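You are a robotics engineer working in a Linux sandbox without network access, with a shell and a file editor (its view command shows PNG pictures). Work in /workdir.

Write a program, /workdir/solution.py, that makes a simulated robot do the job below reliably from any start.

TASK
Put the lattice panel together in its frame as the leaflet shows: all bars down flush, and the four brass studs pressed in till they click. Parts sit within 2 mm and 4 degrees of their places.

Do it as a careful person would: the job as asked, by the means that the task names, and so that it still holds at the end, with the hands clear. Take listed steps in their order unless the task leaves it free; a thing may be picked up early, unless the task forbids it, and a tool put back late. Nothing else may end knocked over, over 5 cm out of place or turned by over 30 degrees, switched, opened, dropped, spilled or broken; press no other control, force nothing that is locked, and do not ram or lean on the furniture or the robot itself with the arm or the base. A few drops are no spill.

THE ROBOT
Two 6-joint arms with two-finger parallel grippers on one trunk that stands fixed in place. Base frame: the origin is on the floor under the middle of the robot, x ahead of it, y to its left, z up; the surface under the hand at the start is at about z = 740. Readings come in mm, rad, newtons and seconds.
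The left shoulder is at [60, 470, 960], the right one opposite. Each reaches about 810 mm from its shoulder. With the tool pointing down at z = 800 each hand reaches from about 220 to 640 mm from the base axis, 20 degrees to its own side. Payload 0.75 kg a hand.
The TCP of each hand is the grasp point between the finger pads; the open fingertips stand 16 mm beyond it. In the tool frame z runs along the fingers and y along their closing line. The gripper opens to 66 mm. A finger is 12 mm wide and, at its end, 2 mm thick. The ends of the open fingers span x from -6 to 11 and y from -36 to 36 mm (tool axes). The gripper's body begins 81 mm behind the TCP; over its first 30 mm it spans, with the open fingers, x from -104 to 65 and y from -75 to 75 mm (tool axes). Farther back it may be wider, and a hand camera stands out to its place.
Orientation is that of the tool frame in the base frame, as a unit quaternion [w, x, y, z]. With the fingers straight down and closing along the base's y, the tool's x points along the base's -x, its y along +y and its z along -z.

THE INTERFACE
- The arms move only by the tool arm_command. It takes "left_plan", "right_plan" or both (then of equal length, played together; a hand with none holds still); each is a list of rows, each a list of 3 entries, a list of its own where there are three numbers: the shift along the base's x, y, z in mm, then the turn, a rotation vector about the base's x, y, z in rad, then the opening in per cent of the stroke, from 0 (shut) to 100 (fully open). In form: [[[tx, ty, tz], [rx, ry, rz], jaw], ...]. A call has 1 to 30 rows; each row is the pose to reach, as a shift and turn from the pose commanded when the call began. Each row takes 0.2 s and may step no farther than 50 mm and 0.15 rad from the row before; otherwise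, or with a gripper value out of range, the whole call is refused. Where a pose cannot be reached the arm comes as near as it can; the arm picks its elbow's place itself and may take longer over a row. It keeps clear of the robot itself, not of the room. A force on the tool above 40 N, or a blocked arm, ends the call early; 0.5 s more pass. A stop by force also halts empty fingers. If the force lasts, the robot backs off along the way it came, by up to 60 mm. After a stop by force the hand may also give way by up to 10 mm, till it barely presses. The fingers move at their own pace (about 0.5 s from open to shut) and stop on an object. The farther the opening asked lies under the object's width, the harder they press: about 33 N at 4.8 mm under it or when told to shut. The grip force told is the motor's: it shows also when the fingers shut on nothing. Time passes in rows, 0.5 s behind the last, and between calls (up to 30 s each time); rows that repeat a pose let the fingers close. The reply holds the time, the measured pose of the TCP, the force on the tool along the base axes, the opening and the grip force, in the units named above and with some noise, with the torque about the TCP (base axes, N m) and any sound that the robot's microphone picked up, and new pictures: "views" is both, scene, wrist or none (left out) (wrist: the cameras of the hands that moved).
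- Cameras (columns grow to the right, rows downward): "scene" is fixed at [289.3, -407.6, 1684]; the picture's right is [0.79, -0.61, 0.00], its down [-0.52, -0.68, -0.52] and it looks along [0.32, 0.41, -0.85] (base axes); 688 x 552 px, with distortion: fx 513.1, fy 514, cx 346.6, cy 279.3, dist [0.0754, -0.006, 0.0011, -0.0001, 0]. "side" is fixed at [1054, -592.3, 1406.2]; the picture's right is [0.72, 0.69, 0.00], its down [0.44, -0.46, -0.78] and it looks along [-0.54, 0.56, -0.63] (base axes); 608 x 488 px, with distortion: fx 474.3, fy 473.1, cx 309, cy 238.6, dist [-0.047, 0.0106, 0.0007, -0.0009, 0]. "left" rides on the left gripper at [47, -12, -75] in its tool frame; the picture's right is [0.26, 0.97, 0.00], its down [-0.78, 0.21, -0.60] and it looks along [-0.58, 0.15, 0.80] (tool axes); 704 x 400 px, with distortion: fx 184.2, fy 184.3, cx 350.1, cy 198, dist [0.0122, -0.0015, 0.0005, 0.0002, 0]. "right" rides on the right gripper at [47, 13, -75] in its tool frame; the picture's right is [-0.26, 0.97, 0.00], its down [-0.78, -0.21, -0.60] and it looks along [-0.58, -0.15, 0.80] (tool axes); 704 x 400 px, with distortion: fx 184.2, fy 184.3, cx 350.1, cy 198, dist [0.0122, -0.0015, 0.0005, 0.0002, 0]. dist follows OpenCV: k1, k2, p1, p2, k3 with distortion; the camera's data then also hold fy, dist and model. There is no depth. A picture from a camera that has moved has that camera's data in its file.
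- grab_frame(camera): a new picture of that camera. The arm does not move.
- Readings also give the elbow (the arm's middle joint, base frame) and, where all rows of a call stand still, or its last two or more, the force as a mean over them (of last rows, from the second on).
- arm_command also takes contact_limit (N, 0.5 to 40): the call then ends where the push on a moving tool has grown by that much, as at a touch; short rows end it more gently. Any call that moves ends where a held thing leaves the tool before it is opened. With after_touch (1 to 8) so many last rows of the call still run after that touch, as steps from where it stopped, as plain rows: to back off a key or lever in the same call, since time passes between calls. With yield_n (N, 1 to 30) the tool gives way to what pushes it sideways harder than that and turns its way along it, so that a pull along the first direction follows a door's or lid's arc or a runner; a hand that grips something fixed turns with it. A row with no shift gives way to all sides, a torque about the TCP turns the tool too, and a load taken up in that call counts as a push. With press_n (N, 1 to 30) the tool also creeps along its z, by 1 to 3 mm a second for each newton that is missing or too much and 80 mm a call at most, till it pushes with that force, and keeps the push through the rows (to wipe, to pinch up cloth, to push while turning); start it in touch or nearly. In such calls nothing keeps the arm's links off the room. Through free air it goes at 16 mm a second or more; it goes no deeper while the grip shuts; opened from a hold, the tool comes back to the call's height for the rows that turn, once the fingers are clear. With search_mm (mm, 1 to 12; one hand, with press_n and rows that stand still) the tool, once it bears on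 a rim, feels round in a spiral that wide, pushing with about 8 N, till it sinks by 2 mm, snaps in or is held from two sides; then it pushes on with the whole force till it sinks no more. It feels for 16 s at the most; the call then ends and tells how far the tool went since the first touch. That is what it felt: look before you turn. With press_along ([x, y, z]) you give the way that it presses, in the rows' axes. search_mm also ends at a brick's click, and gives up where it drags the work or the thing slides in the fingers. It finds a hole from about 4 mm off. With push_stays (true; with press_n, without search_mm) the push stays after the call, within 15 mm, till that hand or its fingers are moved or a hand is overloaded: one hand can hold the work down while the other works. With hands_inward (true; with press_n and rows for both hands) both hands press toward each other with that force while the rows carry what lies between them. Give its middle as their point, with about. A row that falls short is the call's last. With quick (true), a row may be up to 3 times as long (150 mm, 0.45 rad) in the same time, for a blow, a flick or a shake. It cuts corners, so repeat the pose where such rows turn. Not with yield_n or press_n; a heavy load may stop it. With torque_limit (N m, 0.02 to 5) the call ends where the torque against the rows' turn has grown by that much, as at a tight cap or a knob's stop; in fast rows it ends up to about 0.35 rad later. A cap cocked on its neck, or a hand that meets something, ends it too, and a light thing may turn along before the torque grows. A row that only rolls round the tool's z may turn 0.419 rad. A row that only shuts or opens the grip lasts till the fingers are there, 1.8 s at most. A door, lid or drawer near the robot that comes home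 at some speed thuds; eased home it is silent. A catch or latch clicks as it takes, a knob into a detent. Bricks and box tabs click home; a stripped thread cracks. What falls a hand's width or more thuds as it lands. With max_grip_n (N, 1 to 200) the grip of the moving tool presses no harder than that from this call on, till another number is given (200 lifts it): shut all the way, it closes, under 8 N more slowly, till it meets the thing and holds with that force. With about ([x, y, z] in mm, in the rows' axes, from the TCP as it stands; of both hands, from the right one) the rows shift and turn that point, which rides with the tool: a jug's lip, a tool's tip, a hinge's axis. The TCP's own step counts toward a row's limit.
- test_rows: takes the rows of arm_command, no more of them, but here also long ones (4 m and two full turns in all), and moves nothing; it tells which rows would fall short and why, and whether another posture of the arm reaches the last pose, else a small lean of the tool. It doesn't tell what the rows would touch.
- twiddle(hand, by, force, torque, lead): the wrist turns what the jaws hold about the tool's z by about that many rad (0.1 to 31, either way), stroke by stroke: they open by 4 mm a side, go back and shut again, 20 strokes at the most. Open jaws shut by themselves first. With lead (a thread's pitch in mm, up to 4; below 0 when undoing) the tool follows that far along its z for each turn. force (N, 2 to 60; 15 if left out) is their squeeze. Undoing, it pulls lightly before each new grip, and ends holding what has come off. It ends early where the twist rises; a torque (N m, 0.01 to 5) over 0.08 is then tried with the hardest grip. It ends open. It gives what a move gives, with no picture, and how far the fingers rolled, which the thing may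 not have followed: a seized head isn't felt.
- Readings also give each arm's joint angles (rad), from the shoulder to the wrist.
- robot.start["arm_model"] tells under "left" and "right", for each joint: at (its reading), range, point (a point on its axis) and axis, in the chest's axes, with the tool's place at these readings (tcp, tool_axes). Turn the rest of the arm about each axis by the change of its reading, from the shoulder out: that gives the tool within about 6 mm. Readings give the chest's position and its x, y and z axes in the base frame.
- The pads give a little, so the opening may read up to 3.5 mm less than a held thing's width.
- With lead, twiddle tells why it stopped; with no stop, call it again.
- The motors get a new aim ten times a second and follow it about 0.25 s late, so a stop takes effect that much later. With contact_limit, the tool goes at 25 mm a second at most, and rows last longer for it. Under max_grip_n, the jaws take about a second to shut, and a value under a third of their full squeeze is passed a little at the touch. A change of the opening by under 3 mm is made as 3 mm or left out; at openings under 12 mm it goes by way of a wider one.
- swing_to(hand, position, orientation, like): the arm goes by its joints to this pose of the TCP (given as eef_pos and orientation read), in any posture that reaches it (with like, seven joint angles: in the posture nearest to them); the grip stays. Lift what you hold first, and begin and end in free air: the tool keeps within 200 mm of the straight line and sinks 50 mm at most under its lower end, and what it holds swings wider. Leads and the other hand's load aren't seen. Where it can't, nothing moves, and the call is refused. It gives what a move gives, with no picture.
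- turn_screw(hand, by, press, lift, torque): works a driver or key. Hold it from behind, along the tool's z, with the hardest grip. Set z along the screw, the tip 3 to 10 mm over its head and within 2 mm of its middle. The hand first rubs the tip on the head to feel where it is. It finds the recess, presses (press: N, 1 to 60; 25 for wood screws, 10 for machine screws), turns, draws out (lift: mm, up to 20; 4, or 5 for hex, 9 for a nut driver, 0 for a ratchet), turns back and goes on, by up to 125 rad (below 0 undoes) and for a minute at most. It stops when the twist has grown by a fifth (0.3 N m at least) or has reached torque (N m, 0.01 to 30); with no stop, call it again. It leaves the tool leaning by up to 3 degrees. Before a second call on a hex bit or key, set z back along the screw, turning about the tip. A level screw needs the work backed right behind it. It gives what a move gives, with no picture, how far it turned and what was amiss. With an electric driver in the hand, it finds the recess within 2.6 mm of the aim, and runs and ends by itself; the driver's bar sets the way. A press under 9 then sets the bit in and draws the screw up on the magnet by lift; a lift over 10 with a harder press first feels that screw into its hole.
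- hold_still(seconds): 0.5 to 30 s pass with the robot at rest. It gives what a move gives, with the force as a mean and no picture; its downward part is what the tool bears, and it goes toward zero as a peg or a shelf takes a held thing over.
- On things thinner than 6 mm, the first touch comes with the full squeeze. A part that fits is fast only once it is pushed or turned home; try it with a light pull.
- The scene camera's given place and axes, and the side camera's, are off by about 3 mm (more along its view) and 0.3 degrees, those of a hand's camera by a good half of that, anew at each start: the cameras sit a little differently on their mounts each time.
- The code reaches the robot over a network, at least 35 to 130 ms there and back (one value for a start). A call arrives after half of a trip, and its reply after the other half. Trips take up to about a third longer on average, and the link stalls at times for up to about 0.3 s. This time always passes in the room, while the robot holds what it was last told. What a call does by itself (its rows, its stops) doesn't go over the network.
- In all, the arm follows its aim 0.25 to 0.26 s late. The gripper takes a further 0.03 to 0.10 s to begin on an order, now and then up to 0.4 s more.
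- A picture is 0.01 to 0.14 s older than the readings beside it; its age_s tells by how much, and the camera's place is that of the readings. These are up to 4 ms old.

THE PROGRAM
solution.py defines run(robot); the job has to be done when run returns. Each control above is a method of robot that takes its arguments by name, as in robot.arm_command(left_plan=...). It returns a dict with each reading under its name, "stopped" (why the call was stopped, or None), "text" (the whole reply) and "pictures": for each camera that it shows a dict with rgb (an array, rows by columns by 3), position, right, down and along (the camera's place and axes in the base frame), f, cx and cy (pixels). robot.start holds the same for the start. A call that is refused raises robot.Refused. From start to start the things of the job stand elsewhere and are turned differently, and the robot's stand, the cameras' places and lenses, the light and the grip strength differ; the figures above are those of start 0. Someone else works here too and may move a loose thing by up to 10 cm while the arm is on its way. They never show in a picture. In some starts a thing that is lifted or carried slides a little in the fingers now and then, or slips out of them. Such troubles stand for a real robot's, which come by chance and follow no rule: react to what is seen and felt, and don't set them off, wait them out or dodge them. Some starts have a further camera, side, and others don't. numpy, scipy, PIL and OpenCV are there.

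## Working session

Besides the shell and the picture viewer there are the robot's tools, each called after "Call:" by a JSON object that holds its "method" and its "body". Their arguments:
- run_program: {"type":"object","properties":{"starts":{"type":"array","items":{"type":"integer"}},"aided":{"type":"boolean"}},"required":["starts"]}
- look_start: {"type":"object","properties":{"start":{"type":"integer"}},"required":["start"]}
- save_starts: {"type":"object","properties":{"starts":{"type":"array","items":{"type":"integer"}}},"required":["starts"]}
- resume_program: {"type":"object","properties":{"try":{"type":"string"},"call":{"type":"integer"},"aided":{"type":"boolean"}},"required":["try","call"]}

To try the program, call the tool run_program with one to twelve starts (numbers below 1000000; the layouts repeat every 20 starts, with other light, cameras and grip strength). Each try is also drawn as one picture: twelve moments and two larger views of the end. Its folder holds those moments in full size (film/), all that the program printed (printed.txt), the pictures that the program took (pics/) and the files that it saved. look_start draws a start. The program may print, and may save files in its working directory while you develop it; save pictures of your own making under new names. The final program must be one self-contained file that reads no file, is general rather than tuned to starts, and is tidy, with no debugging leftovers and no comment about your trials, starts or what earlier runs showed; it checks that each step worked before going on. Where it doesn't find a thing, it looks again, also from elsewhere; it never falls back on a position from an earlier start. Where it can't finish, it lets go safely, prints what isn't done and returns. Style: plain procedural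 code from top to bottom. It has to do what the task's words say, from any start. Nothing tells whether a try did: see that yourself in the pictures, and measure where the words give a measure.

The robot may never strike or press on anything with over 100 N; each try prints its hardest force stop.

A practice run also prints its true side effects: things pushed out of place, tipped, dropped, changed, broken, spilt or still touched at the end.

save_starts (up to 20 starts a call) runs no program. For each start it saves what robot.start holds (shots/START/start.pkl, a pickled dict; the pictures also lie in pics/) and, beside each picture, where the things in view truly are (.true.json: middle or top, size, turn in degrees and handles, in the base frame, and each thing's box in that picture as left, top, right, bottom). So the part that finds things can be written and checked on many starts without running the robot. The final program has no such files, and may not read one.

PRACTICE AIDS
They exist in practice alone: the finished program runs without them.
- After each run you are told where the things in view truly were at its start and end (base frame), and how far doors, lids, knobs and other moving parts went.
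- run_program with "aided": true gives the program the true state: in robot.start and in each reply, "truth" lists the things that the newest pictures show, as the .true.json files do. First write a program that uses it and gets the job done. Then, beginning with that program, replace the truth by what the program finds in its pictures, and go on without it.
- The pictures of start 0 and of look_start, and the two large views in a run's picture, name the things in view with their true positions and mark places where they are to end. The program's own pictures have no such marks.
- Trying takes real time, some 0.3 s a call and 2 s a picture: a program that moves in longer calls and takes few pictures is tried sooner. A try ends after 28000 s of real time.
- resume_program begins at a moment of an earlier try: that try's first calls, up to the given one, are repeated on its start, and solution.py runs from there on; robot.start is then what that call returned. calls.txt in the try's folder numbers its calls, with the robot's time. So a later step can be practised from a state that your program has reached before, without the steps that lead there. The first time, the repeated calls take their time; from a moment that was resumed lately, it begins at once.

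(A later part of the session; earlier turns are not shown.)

```bash
cd /workdir && cat src/50_plan.py
```

```text
# ---------------------------------------------------------------- planning

HALF_LENGTH = {"long": INNER[0] + TENON, "short": INNER[1] + TENON, "stud": 0.0}
HOVER = 55.0                    # how high a part is carried over its place
RELEASE = 3.0                   # how high over its seat a part is let go


def hand_pose(tip, heading, lean, roll=0.0):
    """The tool with its fingertips at tip; they point down, ahead by lean and to the left by roll."""
    axes = turn(UP * heading) @ turn(X * roll) @ turn(-Y * lean) @ np.diag([-1.0, 1.0, -1.0])
    return pose_of(tip - TIP * axes[:, 2], axes)


def hand_points(opening):
    """Points along the fingers and round the gripper's body, in the tool's axes."""
    share = (np.linspace(0, 1, 18) ** 1.6)[:, None, None]
    finger = (FINGER[0][:4] * (1 - share) + FINGER[0][4:] * share).reshape(-1, 3) + [0, opening / 2, 0]
    return np.vstack([finger, finger * [1, -1, 1], block((-104, -20, 65), (-75, 0, 75), (-81,)), block((60,), (-25, 25), (-66,))])


def outline_points(kind):
    shape = SHAPES[kind]
    low, high = shape["low"].min(0), shape["high"].max(0)
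    return block(np.linspace(low[0], high[0], 2 + int(high[0] / 6)), (low[1], high[1]), (low[2], high[2]))


def clearance(points, things):
    """The least distance from the points to any of the things."""
    least = 50.0
    for thing in things:
        shape, local = SHAPES[thing["kind"]], apply(inverse(thing["pose"]), points)
        local = local[np.all((local > shape["low"].min(0) - least) & (local < shape["high"].max(0) + least), axis=1), None]
        if len(local):
            least = min(least, np.linalg.norm(np.maximum(shape["low"] - local, local - shape["high"]).clip(0), axis=2).min())
    return least


def side_holds(rolls):
    """Holds across a bar, deep on one of its teeth. A rolled hand tips the bar over to itself as it shuts."""
    holds = []
    for k, heading, lean, roll in product(range(-2, 3), (0, np.pi), np.radians(range(0, 41, 5)), np.radians(rolls)):
        ahead, c, s = np.cos(heading), np.cos(roll), abs(np.sin(roll))
        middle = X * (PITCH * k + ahead * (2 + 10 * np.sin(lean)))
        tip, opening = middle + UP * (3 - HEIGHT / 2 + 7 * np.sin(lean)), 25.0
        take = pose = hand_pose(tip, heading, lean)
        if roll:
            side = Y * ahead * np.sign(roll)
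            normal = side * c + UP * s
            lower = middle - side * (WIDTH / 2 + 2) + UP * (3 - HEIGHT / 2 + 2 * s + 7 * np.sin(lean) * c)
            opening = WIDTH / 2 * c + HEIGHT / 2 * s + 3 - lower @ normal
            take = hand_pose(lower + normal * opening / 2, heading, lean, roll)
            pose = hand_pose(tip + UP * 10 * s, heading, lean)
        holds.append({"take": take, "pose": pose, "opening": opening, "width": WIDTH, "across": Y, "pads": X * PITCH * k,
                      "cost": 0.25 * k * k + max(0, k * ahead) + ((lean - 0.3) / 0.3) ** 2 + (roll / 0.25) ** 2 + 2 * bool(roll)})
    return holds


def tooth_holds():
    """Holds along a long bar, with a finger in the notch on either side of a tooth."""
    holds = []
    for k, heading, lean in product(range(-2, 3), (np.pi / 2, -np.pi / 2), np.radians(range(10, 41, 5))):
        pose = hand_pose(X * PITCH * k + Y * np.sin(heading) * (1 + 7 * np.cos(lean)) + UP * (1.5 + 7 * np.sin(lean)), heading, lean)
        holds.append({"take": pose, "pose": pose, "opening": PITCH - NOTCH + 6, "width": PITCH - NOTCH, "across": X,
                      "pads": X * PITCH * k + UP * 6, "cost": 3 + 0.4 * k * k + ((lean - 0.3) / 0.3) ** 2})
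    return holds


def head_holds():
    """Holds on the head of an upright stud."""
    holds = []
    for heading, lean in product(np.radians(range(0, 360, 20)), np.radians(range(0, 46, 5))):
        ahead, across = turn(UP * heading).T[:2]
        pose = hand_pose(7 * np.cos(lean) * ahead + UP * (2 + 7 * np.sin(lean)), heading, lean)
        holds.append({"take": pose, "pose": pose, "opening": 2 * HEAD_RADIUS + 9, "width": 2 * HEAD_RADIUS, "across": across,
                      "pads": UP * 6, "cost": ((lean - 0.3) / 0.3) ** 2})
    return holds


HOLDS = {"long": side_holds([0]) + tooth_holds(), "short": side_holds([0]), "stud": head_holds()}
ROUGH_HOLDS = {"long": side_holds([-35, -25, -15, 15, 25, 35]), "short": side_holds([-35, -25, -15, 15, 25, 35]), "stud": []}


def strain(arm, tool, things, opening):
    """What it costs to work at this pose of the tool: little when it is well in reach and clear of the things."""
    shoulder = arm["points"][1] + arm["errors"][6:9]
    stretch = max(length(tool[:3, 3] + UP * rise - tool[:3, 2] * arm["forearm"] - shoulder) for rise in (0, HOVER))
    joints = solve(arm, tool) if stretch < 597 else None
    if joints is None or joints[4] < 0.3 or abs(joints[5]) > 2.6:
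        return np.inf
    points = apply(tool, hand_points(opening))
    room = min(clearance(points, things), 5 * (points[:, 2].min() - TABLE_Z))
    return np.inf if room < 0.5 else (max(0, stretch - 570) / 8) ** 2 + max(0, 5 - room) + 6 * max(0, 0.6 - joints[4]) + 0.1 * joints[5] ** 2


def best_carry(arms, things, part, places, holds):
    """The cheapest way for one hand to take the part to one of the places: (cost, arm, hold, place)."""
    others = [thing for thing in things if thing is not part]
    best = (np.inf, None, None, None)
    for hold, arm in product(sorted(holds, key=lambda hold: hold["cost"]), arms):
        if hold["cost"] < best[0]:
            cost = hold["cost"] + strain(arm, part["pose"] @ hold["take"], others, hold["opening"])
            for extra, place in places:
                if cost + extra < best[0]:
                    total = cost + extra + strain(arm, raised(place, RELEASE) @ hold["pose"], others, hold["width"] + 7)
                    best = (total, arm, hold, place) if total < best[0] else best
    return best


def turned_ways(kind, place, cost=0.0):
    """All the ways round that a part may lie at a place, each with a cost."""
    return [(cost, place @ flat_pose(0, 0, 0, yaw)) for yaw in np.radians(range(0, 360, 15 if kind == "stud" else 180))]


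def holes_of(frame):
    return [frame @ pose_of(corner) for corner in block(*[(half, -half) for half in INNER + RAIL / 2], (HEIGHT / 2,))]


def relay_places(things, part):
    """Free places to set a part down on its way: a stud in a hole, a bar between the robot and the frame."""
    frame, others = things[0]["pose"], [thing for thing in things if thing is not part]
    if part["kind"] == "stud":
        return [hole for hole in holes_of(frame) if clearance(apply(hole, [UP * HEAD_HEIGHT / 2]), others[1:]) > 5]
    places = [frame @ flat_pose(x, -INNER[1] - RAIL - gap, 0, 0) for gap in (55, 90, 125, 160) for x in (0, 50, -50, 100)]
    return [place for place in places if clearance(apply(place, outline_points(part["kind"])), others) > 22][:4]


def plan_carry(arms, things, part, slot):
    """The next carry on a part's way to its slot, straight there or to a relay: (cost, arm, hold, place, last)."""
    kind, others = part["kind"], [thing for thing in things if thing is not part]
    best = best_carry(arms, things, part, turned_ways(kind, slot), HOLDS[kind]) + (True,)
    if best[0] > 9:
        onward = []
        for place in relay_places(things, part):
            cost = best_carry(arms, others, {"pose": place}, turned_ways(kind, slot), HOLDS[kind])[0]
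            onward += turned_ways(kind, place, 6 + cost)
        relay = best_carry(arms, things, part, onward, HOLDS[kind] + ROUGH_HOLDS[kind]) + (False,)
        best = relay if relay[0] < best[0] else best
    return best


def withdrawn(arm, tool, rise, back):
    toward = (arm["points"][1] - tool[:3, 3]) * [1, 0.5, 0]
    return pose_of(tool[:3, 3] + UP * rise + toward * back / length(toward), tool[:3, :3])


def oversteps(things, points):
    """How far points lie too low over the parts, too near the robot's trunk, and too near the leaflet."""
    x, y, z = apply(inverse(things[0]["pose"]), points).T if things else np.zeros((3, 1))
    leaflet = y - INNER[1] - RAIL - 20 - 0.35 * z - 2 * (np.abs(x) - 290).clip(0)
    return np.array([TABLE_Z + HOVER - 10 - points[:, 2].min(), 130 - points[:, 0].min(), leaflet.max()])


def travel(arm, things, goal, opening=None):
    """Go to a pose over the table by a way on which the hand and its load stay clear. Tells whether it got there."""
    load = [apply(thing["grip"], outline_points(thing["kind"])) for thing in things if thing["state"] == "held"]
    points, start = np.vstack([hand_points(STROKE)] + load), tool_pose(arm)
    allowed = np.max([oversteps(things, apply(pose, points)) for pose in (start, goal)], axis=0).clip(0) + 3
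    for rise, back in ((0, 0), (0, 50), (25, 15), (25, 80), (55, 40), (55, 130), (90, 90), (90, 200), (150, 150)):
        vias = [solve(arm, withdrawn(arm, pose, rise, back)) for pose in (start, goal)] if rise or back else []
        path = [joints for joints in vias if joints is not None] + [solve(arm, goal)]
        if path[-1] is not None:
            way = np.vstack([np.linspace(a, b, 14) for a, b in zip([arm["joints"]] + path, path)])
            if all(np.all(oversteps(things, apply(tool_pose(arm, joints), points)) < allowed) for joints in way):
                return drive(arm, path, opening=opening)
    return False


def park(arm, things):
    """Fold the arm away to its own side."""
    shoulder = arm["points"][1]
    rest = hand_pose([shoulder[0] + 190, 0.95 * shoulder[1], TABLE_Z + 170], 0.0, 0.0)
    return length(difference(tool_pose(arm), rest)[:3]) < 40 or travel(arm, things, rest)
```

```bash
cd /workdir && cat src/55_find.py
```

```text
# ---------------------------------------------------------------- finding things

CELL = 2.0
AREA = np.dstack(np.meshgrid(np.arange(170, 900, CELL), np.arange(-600, 640, CELL)))    # the table within reach
COUNTS = {"long": len(LONG_PLACES), "short": len(SHORT_PLACES), "stud": len(HOLDER_PLACES)}
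TOP_TONES = {"frame": (-0.2, 0.48), "long": (0.15, 0.7), "short": (0.55, 0.38)}
ON_TABLE = spread_in(np.eye(3), (3, 3, 0, 0, 0, 0.03))


def resting(kind, quarters=0):
    """The pose of a part that lies on the table, rolled over by so many quarter turns."""
    pose = pose_of([0, 0, 0], turn(X * quarters * np.pi / 2))
    return raised(pose, TABLE_Z - apply(pose, SHAPES[kind]["points"])[:, 2].min())


def likeness(camera, kind, level):
    """For each cell of the area: how much the picture shows the colour of this kind at that level."""
    pixels = project(camera, apply(inverse(camera["pose"]), np.dstack([AREA, np.full(AREA.shape[:2], level)])))
    rgb = sample(camera["image"], pixels)
    if kind == "stud":
        like = (((rgb[..., 1] - rgb[..., 2]) / (rgb[..., 1] + rgb[..., 2] + 0.2) - 0.12) / 0.15).clip(0, 1)
    else:
        like = np.exp(-0.5 * (((tone(rgb) - TOP_TONES[kind]) / 0.22) ** 2).sum(2))
    return (like * in_view(camera, pixels)).astype(np.float32)


def top_view(kind, poses):
    """The level of some parts' tops, and weights that count for these tops and against a band round them."""
    reach = int(max(np.abs(apply(pose, SHAPES[kind]["points"])[:, :2]).sum(1).max() for pose in poses) / CELL) + 5
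    cells, depth = CELL * np.arange(-reach, reach + 1), 12 if kind == "stud" else 2
    far = cast(UP * (TABLE_Z + 1e4), block(cells, cells, (-1e4,)), [{"kind": kind, "pose": pose} for pose in poses])[0]
    heights = 1e4 * (1 - far).reshape(len(cells), -1).T
    top = (heights > heights.max() - depth).astype(np.float32)
    band = cv2.dilate(top, np.ones((7, 7), np.uint8)) - top
    return TABLE_Z + heights.max() - depth / 3, top / top.sum() - band / band.sum()


def sightings(camera, kind, poses, count):
    """Shifts and turns on the table that bring these parts to where the picture looks most like them: (score, pose)."""
    level, weights = top_view(kind, poses)
    like, middle = likeness(camera, kind, level), (len(weights) - 1) / 2
    best, yaws = np.zeros_like(like), np.zeros_like(like)
    for yaw in np.arange(0, 180 if abs(poses[0][2, 2]) > 0.9 else 360, 2.5):
        turned = cv2.warpAffine(weights, cv2.getRotationMatrix2D((middle, middle), -yaw, 1), weights.shape)
        score = cv2.filter2D(like, -1, turned, borderType=cv2.BORDER_CONSTANT)
        yaws[score > best], best = yaw, np.maximum(best, score)
    peaks = np.argwhere((best > 0.25) & (best == cv2.dilate(best, np.ones((9, 9), np.uint8))))
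    peaks = sorted(map(tuple, peaks), key=lambda peak: -best[peak])[:count]
    return [(best[peak], flat_pose(*AREA[peak], 0, np.radians(yaws[peak]))) for peak in peaks]


def missing(things, kind):
    return COUNTS[kind] - sum(thing["kind"] == kind for thing in things)


def find_frame(camera, things):
    """Put the frame first among the things, its y pointing away from the robot."""
    for _, place in sightings(camera, "frame", [resting("frame")], 3):
        pose = place @ resting("frame") @ flat_pose(0, 0, 0, np.pi * (place[0, 1] < 0))
        frame = refit(camera, [], {"kind": "frame", "state": "fixed"}, [pose], ON_TABLE)
        if frame["match"] > 0.45:
            return things.append(frame)


def find_holder(camera, things):
    """Find the holder by the row of studs that stand in it."""
    top = pose_of(UP * (TABLE_Z + HOLDER_HEIGHT))
    row = [top @ pose_of(X * x) for x in HOLDER_PLACES]
    for score, place in sightings(camera, "stud", row, 1):
        guesses = [nudged(place @ top, np.r_[shift, 0, 0, 0]) for shift in block((-7, 0, 7), (-7, 0, 7), (0,))]
        holder = refit(camera, things, {"kind": "holder", "state": "loose"}, guesses, ON_TABLE, (3, 2, 2))
        if score > 0.45 and holder["match"] > 0.45:
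            things += [holder] + [{"kind": "stud", "state": "loose", "pose": holder["pose"] @ pose_of(X * x)} for x in HOLDER_PLACES]


def find_bars(camera, things, kind, quarters):
    """Add the bars that lie on the table and are not known yet."""
    rests = [resting(kind, quarter) for quarter in quarters]
    seen = [(score, place @ rest) for rest in rests for score, place in sightings(camera, kind, [rest], 14)]
    for score, pose in sorted(seen, key=lambda sighting: -sighting[0]):
        if missing(things, kind) and clearance(apply(pose, np.linspace(-X, X, 40) * HALF_LENGTH[kind]), things) > 2:
            bar = refit(camera, things, {"kind": kind, "state": "loose"}, [pose], ON_TABLE, (3, 2, 2))
            if bar["match"] > 0.55 and bar["seen"] > 25:
                things.append(bar)


def find_all(camera, things):
    """Add whatever the picture shows of the things that are not known yet."""
    if not things:
        find_frame(camera, things)
    if things and not any(thing["kind"] == "holder" for thing in things):
        find_holder(camera, things)
    for quarters, kind in product(([0], [1, 2]), ("short", "long")):
        if things and missing(things, kind):
            find_bars(camera, things, kind, quarters)


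def viewpoints(arm, things):
    """Poses of the tool from which its camera overlooks the frame and the table on its own side."""
    side, middle = np.sign(arm["points"][1][1]), things[0]["pose"][:3, 3] if things else [560, 0, TABLE_Z]
    views = ((-120, 110, 130, -30, 10), (-60, 100, 75, -90, 25), (-60, 220, 75, -10, 25), (-150, 330, 170, 0, 10), (-300, 130, 170, -20, 0))
    return [hand_pose(np.add(middle, [x, side * y, z]), side * np.radians(heading), np.radians(lean)) for x, y, z, heading, lean in views]


def make_way(arms, things, busy=None):
    return all([park(arm, things) for arm in arms if arm is not busy])


def survey(arms, things):
    """Find what is not known, with the fixed camera and then the hands'; these also teach each arm its errors."""
    make_way(arms, things)
    find_all(camera_of(arms[0]["robot"].grab_frame(camera="scene")["pictures"]["scene"]), things)
    for arm in arms:
        for view in viewpoints(arm, things):
            wanted = arm["good looks"] < 3 or any(missing(things, kind) for kind in COUNTS)
            if wanted and make_way(arms, things, arm) and travel(arm, things, view, STROKE / 2):
                find_all(look(arm, things), things)
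```

```bash
cd /workdir && cat src/60_bars.py src/70_studs.py src/80_main.py
```

```text
# ---------------------------------------------------------------- taking and setting down

def lift(arm):
    move(arm, raised(tool_pose(arm), 22), speed=12)
    move(arm, raised(tool_pose(arm), HOVER - 22), speed=20)


def holding(arm, part):
    return abs(arm["gap"] - part["hold"]["width"] + 0.9) < 2.5


def take(arm, things, part, hold):
    """Pick the part up. Tells whether it is now in the hand."""
    if not travel(arm, things, raised(part["pose"] @ hold["take"], HOVER), hold["opening"]):
        return False
    if not make_sure(look(arm, things), things, part):
        return False
    place, goal = part["pose"], part["pose"] @ hold["take"]
    above = raised(goal @ pose_of(-8 * UP), 16)
    move(arm, above, speed=25)
    settle(arm, above, place, (3, 1.2, 3))
    move(arm, goal, speed=15)
    settle(arm, goal, place, (1.5, 1.0, 1.2))
    grip(arm, 0)
    part.update(arm=arm, hold=hold, grip=inverse(hold["pose"]) @ inverse(tool_pose(arm)) @ goal)
    if holding(arm, part):
        part["state"] = "held"
    else:
        grip(arm, hold["opening"])
    lift(arm)
    return part["state"] == "held" and holding(arm, part)


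def carry(arm, things, part, place):
    """Bring the held part over the place and see how it sits in the fingers."""
    in_hand = inverse(part["grip"])
    if not (travel(arm, things, raised(place, HOVER) @ in_hand) and holding(arm, part)):
        return False
    move(arm, raised(place, 38) @ in_hand, speed=16)
    make_sure(look(arm, things), things, part)
    return holding(arm, part)


def let_go(arm, part, pose):
    """Open the hand a little and draw it straight up."""
    grip(arm, part["hold"]["width"] + 7)
    part.update(state="loose", pose=pose)
    lift(arm)
    return True


def put_down(arm, part, place):
    """Set the held bar on the table."""
    in_hand = inverse(part["grip"])
    move(arm, raised(place, 12) @ in_hand, speed=20)
    settle(arm, raised(place, 12) @ in_hand, place, (4, 4, 3), HALF_LENGTH[part["kind"]])
    return move(arm, raised(place, -1) @ in_hand, speed=6) and holding(arm, part) and let_go(arm, part, place)


# ---------------------------------------------------------------- the bars

def slanted(slot, half, heights, shift=0.0):
    """A bar over its slot with its two ends (at -half and at half) at these heights, shifted along itself."""
    return slot @ pose_of([shift, 0, np.mean(heights)], turn(Y * np.arcsin((heights[0] - heights[1]) / (2 * half))))


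def end_heights(pose, slot, half):
    return apply(inverse(slot) @ pose, [[-half, 0, 0], [half, 0, 0]])[:, 2]


def dip(arm, bar, slot, aside):
    """Dip one end of the bar into its pocket, slide it against the pocket's back and lower the other end.

    A long bar goes in with the end far from the fingers first; a short one with the near end, so that
    the crossings guide the rest of it one after the other.
    """
    half, far = HALF_LENGTH[bar["kind"]], 1 if bar["hold"]["pads"][0] + 20 * bar["hold"]["pose"][0, 0] < 0 else -1
    end, over, dipped = (far, (17, 27), (2, 19)) if bar["kind"] == "long" else (-far, (25, 36), (4, 25))
    slot, push = slot @ pose_of(Y * aside), 1.2 * end * slot[:3, 0]

    def goal(heights, shift):
        return slanted(slot, half, heights[::-end], end * shift) @ inverse(bar["grip"])

    move(arm, goal(over, -2.3), speed=12)
    settle(arm, goal(over, -2.3), slot, (1.3, 0.9, 3), half)
    move(arm, goal(dipped, -2.3), speed=5, force=0 * push)
    move(arm, goal(np.subtract(dipped, 1), 0), speed=2, force=push)
    shift = end * (inverse(slot) @ tool_pose(arm) @ bar["grip"])[0, 3]
    settle(arm, goal(np.subtract(dipped, 1), shift), slot @ pose_of(-end * half * X), (9, 1.0, 5), force=push)
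    move(arm, goal((2, 2), shift), speed=5, force=push)


def pivoted(arm, part, angle):
    """The held part's pose if it has turned between the pads."""
    pads = apply(part["grip"], part["hold"]["pads"])
    return tool_pose(arm) @ pose_of(pads, turn(Y * angle)) @ pose_of(-pads) @ part["grip"]


def check_grip(arm, things, part):
    """See how the held part sits in the fingers after a touch that may have turned it."""
    camera = look(arm, things)
    found = refit(camera, things, part, [pivoted(arm, part, angle) for angle in (0, -0.03, 0.03, -0.065, 0.065)], spread_of(part))
    if found["match"] > 0.4:
        part.update(pose=found["pose"], grip=inverse(tool_pose(arm)) @ found["pose"])


def seat_bar(arm, things, bar, slot):
    """Lower the held bar into its slot. Tells whether both ends went in; if not, the bar is lifted clear again."""
    for aside in (0, 0.7, -0.7):
        dip(arm, bar, slot, aside)
        check_grip(arm, things, bar)
        if holding(arm, bar) and end_heights(bar["pose"], slot, HALF_LENGTH[bar["kind"]]).max() < 9:
            return True
        move(arm, raised(tool_pose(arm), 24), speed=12)
        if not holding(arm, bar) or length(difference(bar["grip"], inverse(bar["hold"]["pose"]))[3:]) > 0.06:
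            break
    return False


def inspect(camera, things, bar, slot):
    """The heights of the two ends of a bar that lies in or on its slot; None if it is not seen there."""
    half = HALF_LENGTH[bar["kind"]]
    guesses = [slanted(slot, half, heights) for heights in product((0, HEIGHT / 2), repeat=2)]
    found = refit(camera, things, bar, guesses, spread_in(slot[:3, :3], (0.8, 0.6, 2, 0, 0.015, 0.004)))
    if found["match"] < 0.45:
        return None
    bar["pose"] = found["pose"]
    return end_heights(bar["pose"], slot, half)


# ---------------------------------------------------------------- the studs

def seat_stud(arm, things, stud, hole):
    """Lower the held stud till its pin is in the hole. Tells whether it went in; if not, it is lifted clear again."""
    for aside in np.array([0 * X, 0 * X, X, Y, -X, -Y]) * 0.8:
        over, entered, down = (hole @ pose_of(aside + UP * height) @ inverse(stud["grip"]) for height in (PIN_LENGTH + 4, 7, RELEASE))
        move(arm, over, speed=12)
        settle(arm, over, raised(hole, 4), (0.8, 0.8, 2))
        move(arm, entered, speed=4)
        if (tool_pose(arm) @ stud["grip"])[2, 3] - hole[2, 3] < PIN_LENGTH - 3.5:
            move(arm, down, speed=4)
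            if holding(arm, stud) and (tool_pose(arm) @ stud["grip"])[2, 3] - hole[2, 3] < 8:
                return True
        move(arm, raised(hole, 30) @ inverse(stud["grip"]), speed=8)
        if not holding(arm, stud):
            break
        make_sure(look(arm, things), things, stud)
    return False


def pressing_pose(arm, things, spot):
    """The best pose in which the shut fingertips touch the spot from above: (cost, pose)."""
    ray, best = spot - arm["points"][1], (np.inf, None)
    for lean in np.radians(range(10, 47, 4)):
        pose = hand_pose(spot, np.arctan2(ray[1], ray[0]), lean) @ pose_of(-7 * X)
        cost = strain(arm, raised(pose, 6), things, 0) + (lean / 0.3) ** 2
        best = (cost, pose) if cost < best[0] else best
    return best


def press(arm, goal, forces):
    """Touch down at the goal and push harder step by step, keeping the fingertips on the spot. Tells whether it clicked."""
    move(arm, raised(goal, 4), speed=15)
    settle(arm, raised(goal, 4), pose_of(apply(goal, UP * TIP)), (1, 1, 2))
    move(arm, raised(goal, -1), speed=3)
    joints, back, clicked = arm["joints"], np.zeros(3), False
    for force in forces:
        push = effort(arm, joints, back - UP * force)
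        played = send(arm, [joints - sag(arm, joints) + push + 0.7 * push.clip(-FRICTION, FRICTION)] * 3)
        clicked = any(word in str(arm["reply"].get("heard")) for word in ("snap", "click"))
        slip = (apply(tool_pose(arm), UP * TIP) - apply(goal, UP * TIP)) * [1, 1, 0]
        if clicked or not played or length(slip) > 6:
            break
        back -= 0.8 * slip
    send(arm, [joints - sag(arm, joints)] * 2)
    lift(arm)
    return clicked


def stud_height(camera, things, stud, hole):
    """How high the stud stands over its seat in the hole; None if it is not seen there."""
    found = refit(camera, things, stud, [raised(hole, height) for height in (0, PROUD, 8)], spread_in(np.eye(3), (0.3, 0.3, 2, 0, 0, 0)))
    if found["match"] < 0.45:
        return None
    stud["pose"] = found["pose"]
    return found["pose"][2, 3] - hole[2, 3]


def press_stud(arms, things, stud, hole):
    """Press a stud that stands in its hole. Tells whether it clicked home."""
    spot = apply(hole, UP * (PROUD + HEAD_HEIGHT))
    _, goal, arm = min((pressing_pose(arm, things, spot) + (arm,) for arm in arms), key=lambda choice: choice[0])
    if goal is None or not make_way(arms, things, arm) or not travel(arm, things, raised(goal, 40), 0):
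        return False
    look(arm, things)
    return press(arm, goal, range(8, 37, 4))


# ---------------------------------------------------------------- the job

NAMES = {"long": "long bar", "short": "short bar", "stud": "stud"}


def slots_of(things):
    """The places to fill, in order. Short bars start in the middle; studs go first to the holes far from them."""
    frame, studs = things[0]["pose"], [thing["pose"][:3, 3] for thing in things if thing["kind"] == "stud"] or [np.zeros(3)]
    slots = [("long", frame @ flat_pose(0, y, 0, 0)) for y in LONG_PLACES]
    slots += [("short", frame @ flat_pose(x, 0, 0, np.pi / 2)) for x in SHORT_PLACES[[3, 2, 1, 0, 4, 5]]]
    return slots + [("stud", hole) for hole in sorted(holes_of(frame), key=lambda hole: -length(hole[:3, 3] - studs[-1] * [0, 1, 1]))]


def forget(things, part):
    things[:] = [thing for thing in things if thing is not part]


def lower_into(arm, things, part, place, last):
    """Set the held part down at the place and let go. Tells whether it got there."""
    if not carry(arm, things, part, place):
        return False
    if part["kind"] == "stud":
        return seat_stud(arm, things, part, place) and let_go(arm, part, raised(place, PROUD))
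    if last:
        return seat_bar(arm, things, part, place) and let_go(arm, part, place)
    return put_down(arm, part, place)


def set_aside(arm, things, part, origin):
    """Free the hand of a part that could not be placed: at a relay, where it came from, or straight down."""
    others = [thing for thing in things if thing is not part]
    places = [way for place in relay_places(things, part) + [origin] for _, way in turned_ways(part["kind"], place)]
    places.sort(key=lambda place: strain(arm, raised(place, RELEASE) @ inverse(part["grip"]), others, part["hold"]["width"] + 7))
    for place in places[:3]:
        if holding(arm, part) and lower_into(arm, things, part, place, False):
            return
    if holding(arm, part):
        points = apply(tool_pose(arm) @ part["grip"], outline_points(part["kind"]))
        drop = next(d for d in range(1000) if points[:, 2].min() - d < TABLE_Z or clearance(points - UP * d, others) < 1)
        move(arm, raised(tool_pose(arm), -drop), speed=8)
    let_go(arm, part, tool_pose(arm) @ part["grip"])
    forget(things, part)


def finish(arms, things, part, slot, camera):
    """See that a part that was let go in its slot is home, and press it if it is a stud. It stays loose if not."""
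    if part["kind"] == "stud":
        height = stud_height(camera, things, part, slot)
        home = height is not None and height < 5 and press_stud(arms, things, part, slot)
    else:
        height = inspect(camera, things, part, slot)
        home = height is not None and height.max() < 3
    if home:
        part.update(state="home", pose=slot)
    elif height is None:
        forget(things, part)
    return home


def fill(arms, things, kind, slot):
    """Bring a part of this kind home in the slot, carry by carry. Tells whether that was done."""
    for _ in range(9):
        if missing(things, kind):
            survey(arms, things)
        plans = [plan_carry(arms, things, part, slot) + (part,) for part in things if part["kind"] == kind and part["state"] == "loose"]
        _, arm, hold, place, last, part = min(plans + [(1e3, None, None, None, None, None)], key=lambda plan: plan[0])
        if arm is None or not make_way(arms, things, arm):
            return False
        origin = part["pose"]
        if take(arm, things, part, hold) and lower_into(arm, things, part, place, last):
            camera = look(arm, things)
            if last and finish(arms, things, part, place, camera):
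                return True
        else:
            hold["cost"] += 1.5
            if part["state"] == "held":
                set_aside(arm, things, part, origin)
            else:
                forget(things, part)
    return False


def run(robot):
    arms, things = [arm_of(robot, hand) for hand in HANDS], []
    for arm in arms:
        take_control(arm)
    survey(arms, things)
    slots = slots_of(things) if things else []
    while slots and fill(arms, things, *slots[0]):
        slots.pop(0)
    make_way(arms, things)
    if not things:
        print("Not done: the frame was not found.")
    elif slots:
        print("Not done:", ", ".join(NAMES[kind] for kind, _ in slots), "still to be put in.")
    else:
        print("Done: all bars are flush and the four studs have clicked.")
```

```bash
cd /workdir && cat exp21.py devtail.py mk.sh; cat dev.py; cat ov.py; ls runs; df -h /workdir | tail -1; nproc
```

```text
RESUME=None
def wrap(name,pre=None,post=None):
    f=globals()[name]
    def g(*a,**k):
        if pre: pre(*a,**k)
        r=f(*a,**k)
        if post: post(r,*a,**k)
        return r
    globals()[name]=g
G={}
def save_state(arms,things,*a):
    n=arms[0]['robot'].n
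    A=[{k:v for k,v in a.items() if k not in('robot','reply')} for a in arms]
    _pickle.dump((A,plain(things),n),open('state_%03d.pkl'%n,'wb'))
def pre_take(arm,things,part,hold):
    save_state(G['arms'],things)
    tr('TAKE call',arm['robot'].n,'t %.0f'%arm['robot'].t,part['kind'],part['pose'][:3,3],arm['hand'],desc(hold),'strain %.1f'%strain(arm,part['pose']@hold['take'],[t for t in things if t is not part],hold['opening']));FOCUS.update(part=part,place=part['pose'])
wrap('take',pre_take,lambda r,arm,*a:tr('  took',r,arm['gap']))
def pre_lower(arm,things,part,place,last):
    tr('  TO',place[:2,3],last,'strain %.1f'%strain(arm,raised(place,RELEASE)@inverse(part['grip']),[t for t in things if t is not part],part['hold']['width']+7));FOCUS.update(part=part,place=place)
wrap('lower_into',pre_lower,lambda r,arm,*a:tr('  lowered',r,'call',arm['robot'].n) if r else tr('  LOWER FAILED call',arm['robot'].n,arm['gap']))
def pre_survey(arms,things): G['arms']=arms;FOCUS.clear();save_state(arms,things);tr('SURVEY call',arms[0]['robot'].n,[missing(things,k) for k in COUNTS])
def post_survey(r,arms,things):
    tr('  found',' '.join('%s(%.0f,%.0f,%.0f%s)'%(t['kind'][:2],*t['pose'][:2,3],np.degrees(yaw_of(t['pose'])),'' if t['pose'][2,2]>.99 else ' ROLLED %.1f'%t['pose'][2,2]) for t in things if t['state']!='home'))
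wrap('survey',pre_survey,post_survey)
wrap('set_aside',lambda *a:tr('SET ASIDE'))
wrap('finish',None,lambda r,*a:tr('  home' if r else '  NOT HOME'))
wrap('travel',None,lambda r,*a,**k:None if r else tr('  TRAVEL FAILED'))
wrap('dip',lambda arm,bar,slot,aside:tr('  DIP AGAIN',aside) if aside else None)
GAPS=[]
wrap('take_reading',None,lambda r,arm,reply:GAPS.append((getattr(arm['robot'],'n',0),arm['hand'],arm['gap'],reply.get('t'))))
_run=run
def run(robot):
    robot=Rec(robot)
    try:
        if not RESUME: return _run(robot)
        arms,things,robot.n=_pickle.load(open('/workdir/runs/%s/state_%03d.pkl'%RESUME,'rb'));G['arms']=arms
        for a in arms: a['robot']=robot
        for kind,slot in slots_of(things):
            if not any(t['state']=='home' and length(t['pose'][:3,3]-slot[:3,3])<5 for t in things) and not fill(arms,things,kind,slot): tr('GAVE UP');break
        make_way(arms,things)
    finally: save_all();_pickle.dump(GAPS,open('gaps.pkl','wb'))
import pickle as _pickle, time as _time
np.set_printoptions(linewidth=220,suppress=True,precision=1)
def tr(*a):
    with open('trace.txt','a') as f: print(*a,file=f)
class Rec:
    def __init__(s,robot): s.r=robot;s.start=robot.start;s.Refused=robot.Refused;s.n=0;s.t=0;s.pics=0
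    def __getattr__(s,n):
        def f(**k):
            r=getattr(s.r,n)(**k);s.n+=1;s.pics+=len(r.get('pictures') or {});s.t=r.get('t',s.t)
            if r.get('stopped'): tr('   STOPPED call',s.n,r['stopped'])
            new={k for k in set(r)-set(s.start)-{'text','stopped','taken','pictures','truth','left_mean force','right_mean force'} if 'allow a turn' not in k and not k.startswith('stop')}
            if new: tr('   KEYS call',s.n,{k:r[k] for k in new})
            import re
            m=re.search(r'[^\n]*(sound|click|thud)[^\n]*',r.get('text',''))
            if m: tr('   SOUND call',s.n,m.group(0)[:200])
            return r
        return f
def truth_things(L):
    out=[]
    for t in L:
        k={'long teak bar':'long','short ash bar':'short','brass stud':'stud','lattice frame':'frame'}.get(t['name'])
        if k:
            c=list(t['centre']); 
            if k=='stud': c[2]+=0
            out.append(dict(kind=k,pose=flat_pose(*c,np.radians(t['yaw'])),tilt=t.get('tilt')))
    return out
def overlay(camera,things,sc=1,gap=3.0):
    im=np.clip(camera['image']*140,0,255)[:,:,::-1].astype(np.uint8).copy()
    im[camera['hidden'],0]=np.minimum(im[camera['hidden'],0],215)+40
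    im=cv2.resize(im,None,fx=sc,fy=sc,interpolation=cv2.INTER_CUBIC)
    e=edge_points(camera,things,gap)
    if len(e['owner']):
        px=edge_pixels(camera,things,e)[0]; s,x=edge_profiles(camera,e,px,2)
        ok=((s>.3)&(np.abs(x)<1)).any(1)
        for p,o in zip(px,ok):
            cv2.circle(im,tuple((((p+.5)*sc-.5)*8).round().astype(int).tolist()),6,(0,255,0) if o else (255,0,255),-1,cv2.LINE_AA,3)
    return im
def rel(A,B):
    d=inverse(B)@A;return 'p %s r %s'%(d[:3,3].round(1),(turn_vector(d[:3,:3])*1000).round(0))
def plain(things): return [{k:v for k,v in t.items() if k!='arm'} for t in things]
FOCUS={}
_look=look
def look(arm,things,*a,**k):
    b=tool_pose(arm);before=_pickle.dumps(dict(arm={k:v for k,v in arm.items() if k not in('robot','reply')},things=plain(things)))
    c=_look(arm,things,*a,**k);d=difference(tool_pose(arm),b);n=arm['robot'].n
    s='  look %d %s m%.2f/%d shift %.1f %.0f'%(n,arm['hand'][0],c['match'],c['seen'],length(d[:3]),length(d[3:])*1000)
    for t in things:
        if t['state']=='held': s+=' held m%.2f/%d grip %s'%(t['match'],t['seen'],rel(inverse(t['grip']),t['hold']['pose']))
    if FOCUS:
        t=FOCUS['part'];P=FOCUS['place'];h=HALF_LENGTH[t['kind']];e=apply(inverse(P)@t['pose'],[[-h,0,0],[h,0,0]])
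        s+=' | m%.2f/%d x %.1f y %s z %s'%(t['match'],t['seen'],e[:,0].mean(),e[:,1],e[:,2])
    tr(s,'F',arm['force'])
    _pickle.dump(dict(pic=arm['robot'].pics-1,before=before,pose=c['pose'],things=plain(things),gap=arm['gap'],tool=tool_pose(arm),hand=arm['hand']),open('look_%03d.pkl'%n,'wb'))
    return c
_settle=settle
def settle(arm,goal,place,limits,reach=0.0,**k):
    n=arm['robot'].n;r=_settle(arm,goal,place,limits,reach,**k);ends=apply(place,[[reach,0,0],[-reach,0,0]])
    miss=(apply(tool_pose(arm)@inverse(goal),ends)-ends)@place[:3,:3]
    tr('  settle',arm['robot'].n-n,r,miss.ravel());return r
def start_things(robot):
    th=truth_things(robot.start['truth'])
    th=[dict(kind='frame',pose=flat_pose(572,40,752,-np.pi/2))]+[t for t in th if t['kind']!='frame']
    for t in th: t['state']='fixed' if t['kind']=='frame' else 'loose'
    return th
def truth_now(robot):
    return truth_things(robot.grab_frame(camera='scene').get('truth',[])+robot.grab_frame(camera='side').get('truth',[]))
def truth_of(robot,part,cam='scene'):
    L=[t for t in truth_things(robot.grab_frame(camera=cam).get('truth',[])) if t['kind']==part['kind']]
    if not L: return None
    t=min(L,key=lambda t:length(t['pose'][:3,3]-part['pose'][:3,3]));tr('  TRUTH',t['pose'][:3,3],'yaw %.0f'%np.degrees(yaw_of(t['pose'])),'tilt',t['tilt']);return t
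def desc(h):
    T=h['take'];z=T[:3,2]
    return '%s k=%d lean=%.0f head=%.0f'%('tooth' if h['across'][0] else 'side',round(h['pads'][0]/42),np.degrees(np.arccos(-h['pose'][2,2])),np.degrees(np.arctan2(-h['pose'][1,0],-h['pose'][0,0])))+(' roll=%.0f'%np.degrees(np.arcsin(T[2,1])) if abs(T[2,1])>.01 else '')
DRV=[]
_drive=drive
def drive(arm,path,*a,**k):
    before=arm['joints'].copy();r=_drive(arm,path,*a,**k)
    DRV.append(dict(h=arm['hand'],before=before,path=np.array(path),after=arm['joints'].copy(),lag=arm['lag'].copy(),ok=r,aim=arm['aim'].copy(),n=arm['robot'].n));return r
def save_all(): _pickle.dump(DRV,open('drv.pkl','wb'))
def tool(p,yaw,lean,roll=0):
    d=np.radians
    return pose_of(p,turn([0,0,d(yaw)])@turn([d(roll),0,0])@turn([0,-d(lean),0])@np.diag([-1.,1,-1]))

_refit=refit
def refit(camera,things,thing,guesses,spread,*a,**k):
    r=_refit(camera,things,thing,guesses,spread,*a,**k)
    s='  refit m%.2f/%d'%(r['match'],r['seen'])
    if FOCUS:
        P=FOCUS['place'];h=HALF_LENGTH[r['kind']];e=apply(inverse(P)@r['pose'],[[-h,0,0],[h,0,0]]);s+=' x %.1f y %s z %s'%(e[:,0].mean(),e[:,1],e[:,2])
    tr(s);return r
_move=move
def move(arm,*g,**k):
    r=_move(arm,*g,**k)
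    if FOCUS and FOCUS['part']['state']=='held' and 'force' in k:
        t=FOCUS['part'];P=FOCUS['place'];h=HALF_LENGTH[t['kind']];e=apply(inverse(P)@tool_pose(arm)@t['grip'],[[-h,0,0],[h,0,0]]);tr('  moved',r,'x %.1f y %s z %s'%(e[:,0].mean(),e[:,1],e[:,2]))
    elif not r: tr('  MOVE FAILED')
    return r
_send=send
def send(arm,aims,*a,**k):
    r=_send(arm,aims,*a,**k)
    if PRESS:
        d=difference(tool_pose(arm)@pose_of(UP*TIP),PRESS[0]@pose_of(UP*TIP));tr('    tip',d[:3],'rot',(d[3:]*1e3).round(0),'F',arm['force'])
    return r
PRESS=[]
_press=press
def press(arm,goal,forces):
    PRESS.append(goal);r=_press(arm,goal,forces);PRESS.clear();return r
#!/bin/sh
cat /workdir/src/[0-8]*.py /workdir/devtail.py /workdir/$1 > /workdir/solution.py && python3 -m pyflakes /workdir/solution.py 2>/dev/null | head; python3 -c "import ast;ast.parse(open('/workdir/solution.py').read())"
import glob,pickle,json,sys,time
for _f in sorted(glob.glob('/workdir/src/[0-8]*.py')): exec(compile(open(_f).read(),_f,'exec'))
np.set_printoptions(linewidth=200,suppress=True,precision=2)
def truth_things(L):
    out=[]
    for t in L:
        k={'long teak bar':'long','short ash bar':'short','brass stud':'stud','lattice frame':'frame'}.get(t['name'])
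        if k:
            c=list(t['centre']); 
            if k=='stud': pass
            out.append(dict(kind=k,pose=flat_pose(*c,np.radians(t['yaw']))))
    return out
def overlay(camera,things,sc=2,gap=3.0):
    im=np.clip(camera['image']*140,0,255)[:,:,::-1].astype(np.uint8).copy()
    im[camera['hidden']]//=2; im[camera['hidden'],0]+=40
    im=cv2.resize(im,None,fx=sc,fy=sc,interpolation=cv2.INTER_CUBIC)
    e=edge_points(camera,things,gap)
    if len(e['owner']):
        px=edge_pixels(camera,things,e)[0]; s,x=edge_profiles(camera,e,px,2)
        ok=((s>.3)&(np.abs(x)<1)).any(1)
        for p,o in zip(px,ok):
            cv2.circle(im,tuple((((p+.5)*sc-.5)*8).round().astype(int).tolist()),6,(0,255,0) if o else (255,0,255),-1,cv2.LINE_AA,3)
    return im
def all_truth(s):
    th={}
    for f in glob.glob(f'/workdir/shots/{s}/pics/*.true.json'):
        for t in json.load(open(f))['things']: th[(t['name'],tuple(t['centre']))]=t
    th[('lattice frame',(572.,40.,752.))]=dict(name='lattice frame',centre=[572,40,752],yaw=-90)
    return truth_things([th[k] for k in sorted(th)])
def plots(panels,path,cols=2,W=800,H=300):
    C=[(200,0,0),(0,0,220),(0,150,0),(0,0,0),(200,0,200),(0,160,200)];ims=[]
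    for title,series in panels:
        im=np.full((H,W,3),255,np.uint8)
        series=[(np.arange(len(s)),np.asarray(s)) if not isinstance(s,tuple) else (np.asarray(s[0]),np.asarray(s[1])) for s in series]
        X=np.concatenate([s[0] for s in series]);Y=np.concatenate([s[1] for s in series])
        fx=lambda x:50+(x-X.min())/(np.ptp(X)+1e-9)*(W-60); fy=lambda y:H-20-(y-Y.min())/(np.ptp(Y)+1e-9)*(H-40)
        for y in np.linspace(Y.min(),Y.max(),5): cv2.line(im,(50,int(fy(y))),(W,int(fy(y))),(220,)*3);cv2.putText(im,'%.1f'%y,(0,int(fy(y))),0,.4,(0,0,0))
        for x in np.linspace(X.min(),X.max(),5): cv2.putText(im,'%.1f'%x,(int(fx(x))-25,H-4),0,.4,(0,0,0))
        for (x,y),c in zip(series,C*5):
            P=np.c_[fx(x),fy(y)].round().astype(np.int32);cv2.polylines(im,[P],False,c,1,cv2.LINE_AA)
            for p in P:cv2.circle(im,tuple(p.tolist()),2,c,-1)
        cv2.putText(im,title,(60,14),0,.5,(0,0,0));ims.append(im)
    while len(ims)%cols:ims.append(ims[0]*0)
    cv2.imwrite(path,np.vstack([np.hstack(ims[i:i+cols]) for i in range(0,len(ims),cols)]))
# ov.py run out scale cols crop(x,y,w,h or -) n1 n2 ...   (n with suffix r: raw)
exec(open('/workdir/dev.py').read())
run,out,sc,cols,crop=sys.argv[1:6];sc=float(sc);ims=[]
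PIC={9:3,26:5,40:10,33:6}
def load(run,n):
    L=pickle.load(open(f'/workdir/runs/{run}/look_{n:03d}.pkl','rb'))
    calls=[l for l in open(f'/workdir/runs/{run}/calls.txt')]
    f=sorted(x for x in glob.glob(f'/workdir/runs/{run}/pics/*.png') if not x.split('/')[-1].startswith('000'))[L['pic'] if 'pic' in L else PIC[n]][:-4]
    j=json.load(open(f+'.json'));j['rgb']=cv2.imread(f+'.png')[:,:,::-1]
    c=camera_of(j);c['pose']=L['pose'];hide_fingers(c,L['tool'],L['gap']);return c,L,j
if __name__=='__main__':
  for a in sys.argv[6:]:
    n=int(a.rstrip('r'));c,L,j=load(run,n)
    im=cv2.resize(j['rgb'][:,:,::-1],None,fx=sc,fy=sc,interpolation=cv2.INTER_CUBIC) if a[-1]=='r' else overlay(c,L['things'],sc,2.5)
    if crop!='-':
        x,y,w,h=[int(int(v)*sc) for v in crop.split(',')];im=np.ascontiguousarray(im[y:y+h,x:x+w])
    cv2.putText(im,a,(4,16),0,.55,(0,255,255),1);ims.append(im)
  cols=int(cols)
  while len(ims)%cols:ims.append(ims[0]*0)
  cv2.imwrite(out,np.vstack([np.hstack(ims[i:i+cols]) for i in range(0,len(ims),cols)]))
002_start1
003_start0
004_start0
005_start1
006_start2
007_start15
007_start3
008_start3
009_start3
010_start3
011_start3
012_start0
012_start1
012_start3
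013_start1
014_start1
015_start1
016_start1
017_start1
018_start1
019_start1
020_start1
021_start0
021_start3
/dev/vda        252G  2.9G   79G   4% /
2
```

```bash
cd /workdir && grep -E "^[A-Z]|took|TO |lowered|LOWER|home|HOME|found|FAILED|AGAIN|STOPPED|KEYS" runs/021_start0/trace.txt | cut -c1-220 | head -150
```

```text
SURVEY call 2 [4, 6, 4]
  found fr(574,48,-90) ho(590,-372,0) st(511,-373,0) st(564,-373,0) st(616,-373,0) st(668,-373,0) sh(370,293,105) sh(493,410,95) sh(613,418,87) sh(565,369,85) sh(693,393,90) sh(657,403,89) lo(608,-222,-1) lo(631,-320,176
TAKE call 18 t 39 long [ 703.9 -181.2  752. ] right side k=-1 lean=35 head=-0 strain 0.1
  took True 13.2
  TO [511.   47.7] True strain 0.2
  DIP AGAIN 0.7
  lowered True call 51
  home
TAKE call 52 t 85 long [ 607.9 -222.4  752. ] right side k=-2 lean=40 head=-0 strain 1.6
  took True 13.1
  TO [553.   47.7] True strain 0.7
  lowered True call 75
  home
TAKE call 76 t 124 long [ 632.  -321.3  752. ] right side k=0 lean=15 head=180 strain 0.0
  took True 13.2
  TO [395.1  -2.5] False strain 0.1
  lowered True call 95
TAKE call 97 t 164 long [396.1  -1.7 752. ] left side k=-2 lean=40 head=-0 strain 0.6
  took True 13.1
  TO [595.   47.8] True strain 1.1
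  lowered True call 120
  home
TAKE call 122 t 204 long [ 625.2 -272.4  752. ] right side k=0 lean=15 head=180 strain 0.0
  took True 13.2
  TO [395.2 -52.5] False strain 0.1
  lowered True call 140
TAKE call 142 t 237 long [396.1 -52.9 752. ] left tooth k=-2 lean=35 head=90 strain 0.3
  took True 26.3
  TO [637.   47.9] True strain 0.4
  lowered True call 164
  home
TAKE call 165 t 269 short [564.2 368.8 752. ] left side k=2 lean=25 head=180 strain 0.4
  took True 13.1
  TO [574.   26.8] True strain inf
  DIP AGAIN 0.7
  LOWER FAILED call 202 13.1
SET ASIDE
  TO [395.2 -52.5] False strain 0.1
  lowered True call 212
TAKE call 212 t 342 short [395.2 -52.5 752. ] left side k=2 lean=20 head=180 strain 0.1
  took True 13.1
  TO [574.   26.8] True strain 4.7
  lowered True call 238
  home
TAKE call 239 t 380 short [493.5 410.7 752. ] left side k=2 lean=10 head=180 strain 0.3
  took True 13.1
  TO [574.   68.8] True strain 2.2
  lowered True call 265
  home
TAKE call 266 t 420 short [613.8 419.1 752. ] left side k=2 lean=5 head=180 strain 0.3
  took True 12.9
  TO [573.9 110.8] True strain 0.8
  lowered True call 289
  home
TAKE call 290 t 457 short [371.1 293.1 752. ] left side k=-1 lean=5 head=-0 strain 0.6
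  took True 13.1
  TO [573.8 152.8] True strain 1.7
  DIP AGAIN 0.7
  DIP AGAIN -0.7
  LOWER FAILED call 339 13.1
SET ASIDE
  TO [395.2 -52.5] False strain 0.0
   STOPPED call 340 stopped in row 14 (left hand): the arm was blocked; the commanded pose is now the measured one
  TRAVEL FAILED
  LOWER FAILED call 341 18.0
SURVEY call 344 [0, 1, 0]
  found fr(574,48,-90) ho(591,-372,0) st(513,-372,0) st(565,-372,0) st(617,-372,0) st(669,-371,0) sh(694,395,90) sh(658,404,89)
TAKE call 368 t 614 short [658.2 403.5 752. ] left side k=0 lean=15 head=180 roll=15 strain 0.3
  took True 13.2
  TO [395.1  -2.5] False strain 0.1
  lowered True call 387
SURVEY call 388 [0, 1, 0]
  found fr(574,48,-90) ho(591,-372,0) st(512,-372,0) st(564,-372,0) st(617,-372,0) st(669,-371,0) sh(694,394,90) sh(393,-1,90)
TAKE call 412 t 721 short [393.4  -1.1 752. ] left side k=1 lean=5 head=180 strain 0.1
  took True 13.1
  TO [573.8 152.8] True strain 2.1
  lowered True call 435
  home
SURVEY call 436 [0, 1, 0]
  found fr(574,48,-90) ho(591,-372,0) st(512,-372,0) st(564,-372,0) st(617,-372,0) st(669,-371,0) sh(694,394,90)
TAKE call 460 t 835 short [694.2 393.9 752. ] left side k=0 lean=15 head=180 roll=25 strain 0.3
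  took True 13.2
  TO [394.9  97.5] False strain 0.1
  lowered True call 480
SURVEY call 481 [0, 1, 0]
  found fr(574,48,-90) ho(591,-372,0) st(513,-372,0) st(565,-372,0) st(617,-372,0) st(669,-371,0) sh(393,96,90)
TAKE call 504 t 935 short [393.4  95.9 752. ] right side k=-2 lean=20 head=-0 strain 0.1
  took True 13.1
  TO [574.1 -15.2] True strain 3.7
  DIP AGAIN 0.7
  LOWER FAILED call 543 13.1
SET ASIDE
  TO [393.4  95.9] False strain 0.1
  lowered True call 555
SURVEY call 555 [0, 1, 0]
  found fr(574,48,-90) ho(590,-372,0) st(513,-372,0) st(565,-374,0) st(618,-375,0) st(669,-371,0) sh(393,96,90) sh(306,325,100)
TAKE call 557 t 1016 short [393.4  95.9 752. ] right side k=-2 lean=25 head=-0 strain 0.1
  took True 13.1
  TO [574.1 -15.2] True strain 4.6
  DIP AGAIN 0.7
  LOWER FAILED call 597 13.1
SET ASIDE
  TO [393.4  95.9] False strain 0.1
  lowered True call 610
TAKE call 610 t 1094 short [393.4  95.9 752. ] right side k=-2 lean=30 head=-0 strain 0.2
  took True 13.2
  TO [574.1 -15.2] True strain inf
  LOWER FAILED call 639 13.1
SET ASIDE
  TO [393.4  95.9] False strain 0.1
  lowered True call 651
TAKE call 651 t 1154 short [393.4  95.9 752. ] right side k=-2 lean=20 head=-0 strain 0.1
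  took True 13.1
  TO [574.1 -15.2] True strain 3.0
  LOWER FAILED call 682 13.1
SET ASIDE
  TO [393.4  95.9] False strain 0.1
  lowered True call 692
TAKE call 692 t 1214 short [393.4  95.9 752. ] right side k=-2 lean=25 head=-0 strain 0.1
  took True 13.1
  TO [574.1 -15.2] True strain 3.9
  DIP AGAIN 0.7
  LOWER FAILED call 734 13.2
SET ASIDE
  TO [393.4  95.9] False strain 0.1
  lowered True call 742
TAKE call 742 t 1287 short [393.4  95.9 752. ] right side k=-2 lean=30 head=-0 strain 0.2
  took True 13.1
  TO [574.1 -15.2] True strain 4.3
  LOWER FAILED call 770 13.1
SET ASIDE
  TO [393.4  95.9] False strain 0.1
  lowered True call 779
TAKE call 779 t 1341 short [393.4  95.9 752. ] right side k=-2 lean=20 head=-0 strain 0.1
  took True 13.1
  TO [574.1 -15.2] True strain 3.1
  DIP AGAIN 0.7
  LOWER FAILED call 815 13.1
SET ASIDE
  TO [393.4  95.9] False strain 0.1
  lowered True call 828
TAKE call 828 t 1410 short [393.4  95.9 752. ] right side k=-2 lean=25 head=-0 strain 0.1
  took True 13.1
  TO [574.1 -15.2] True strain 3.3
  DIP AGAIN 0.7
  LOWER FAILED call 868 13.1
SET ASIDE
  TO [393.4  95.9] False strain 0.1
  lowered True call 878
```

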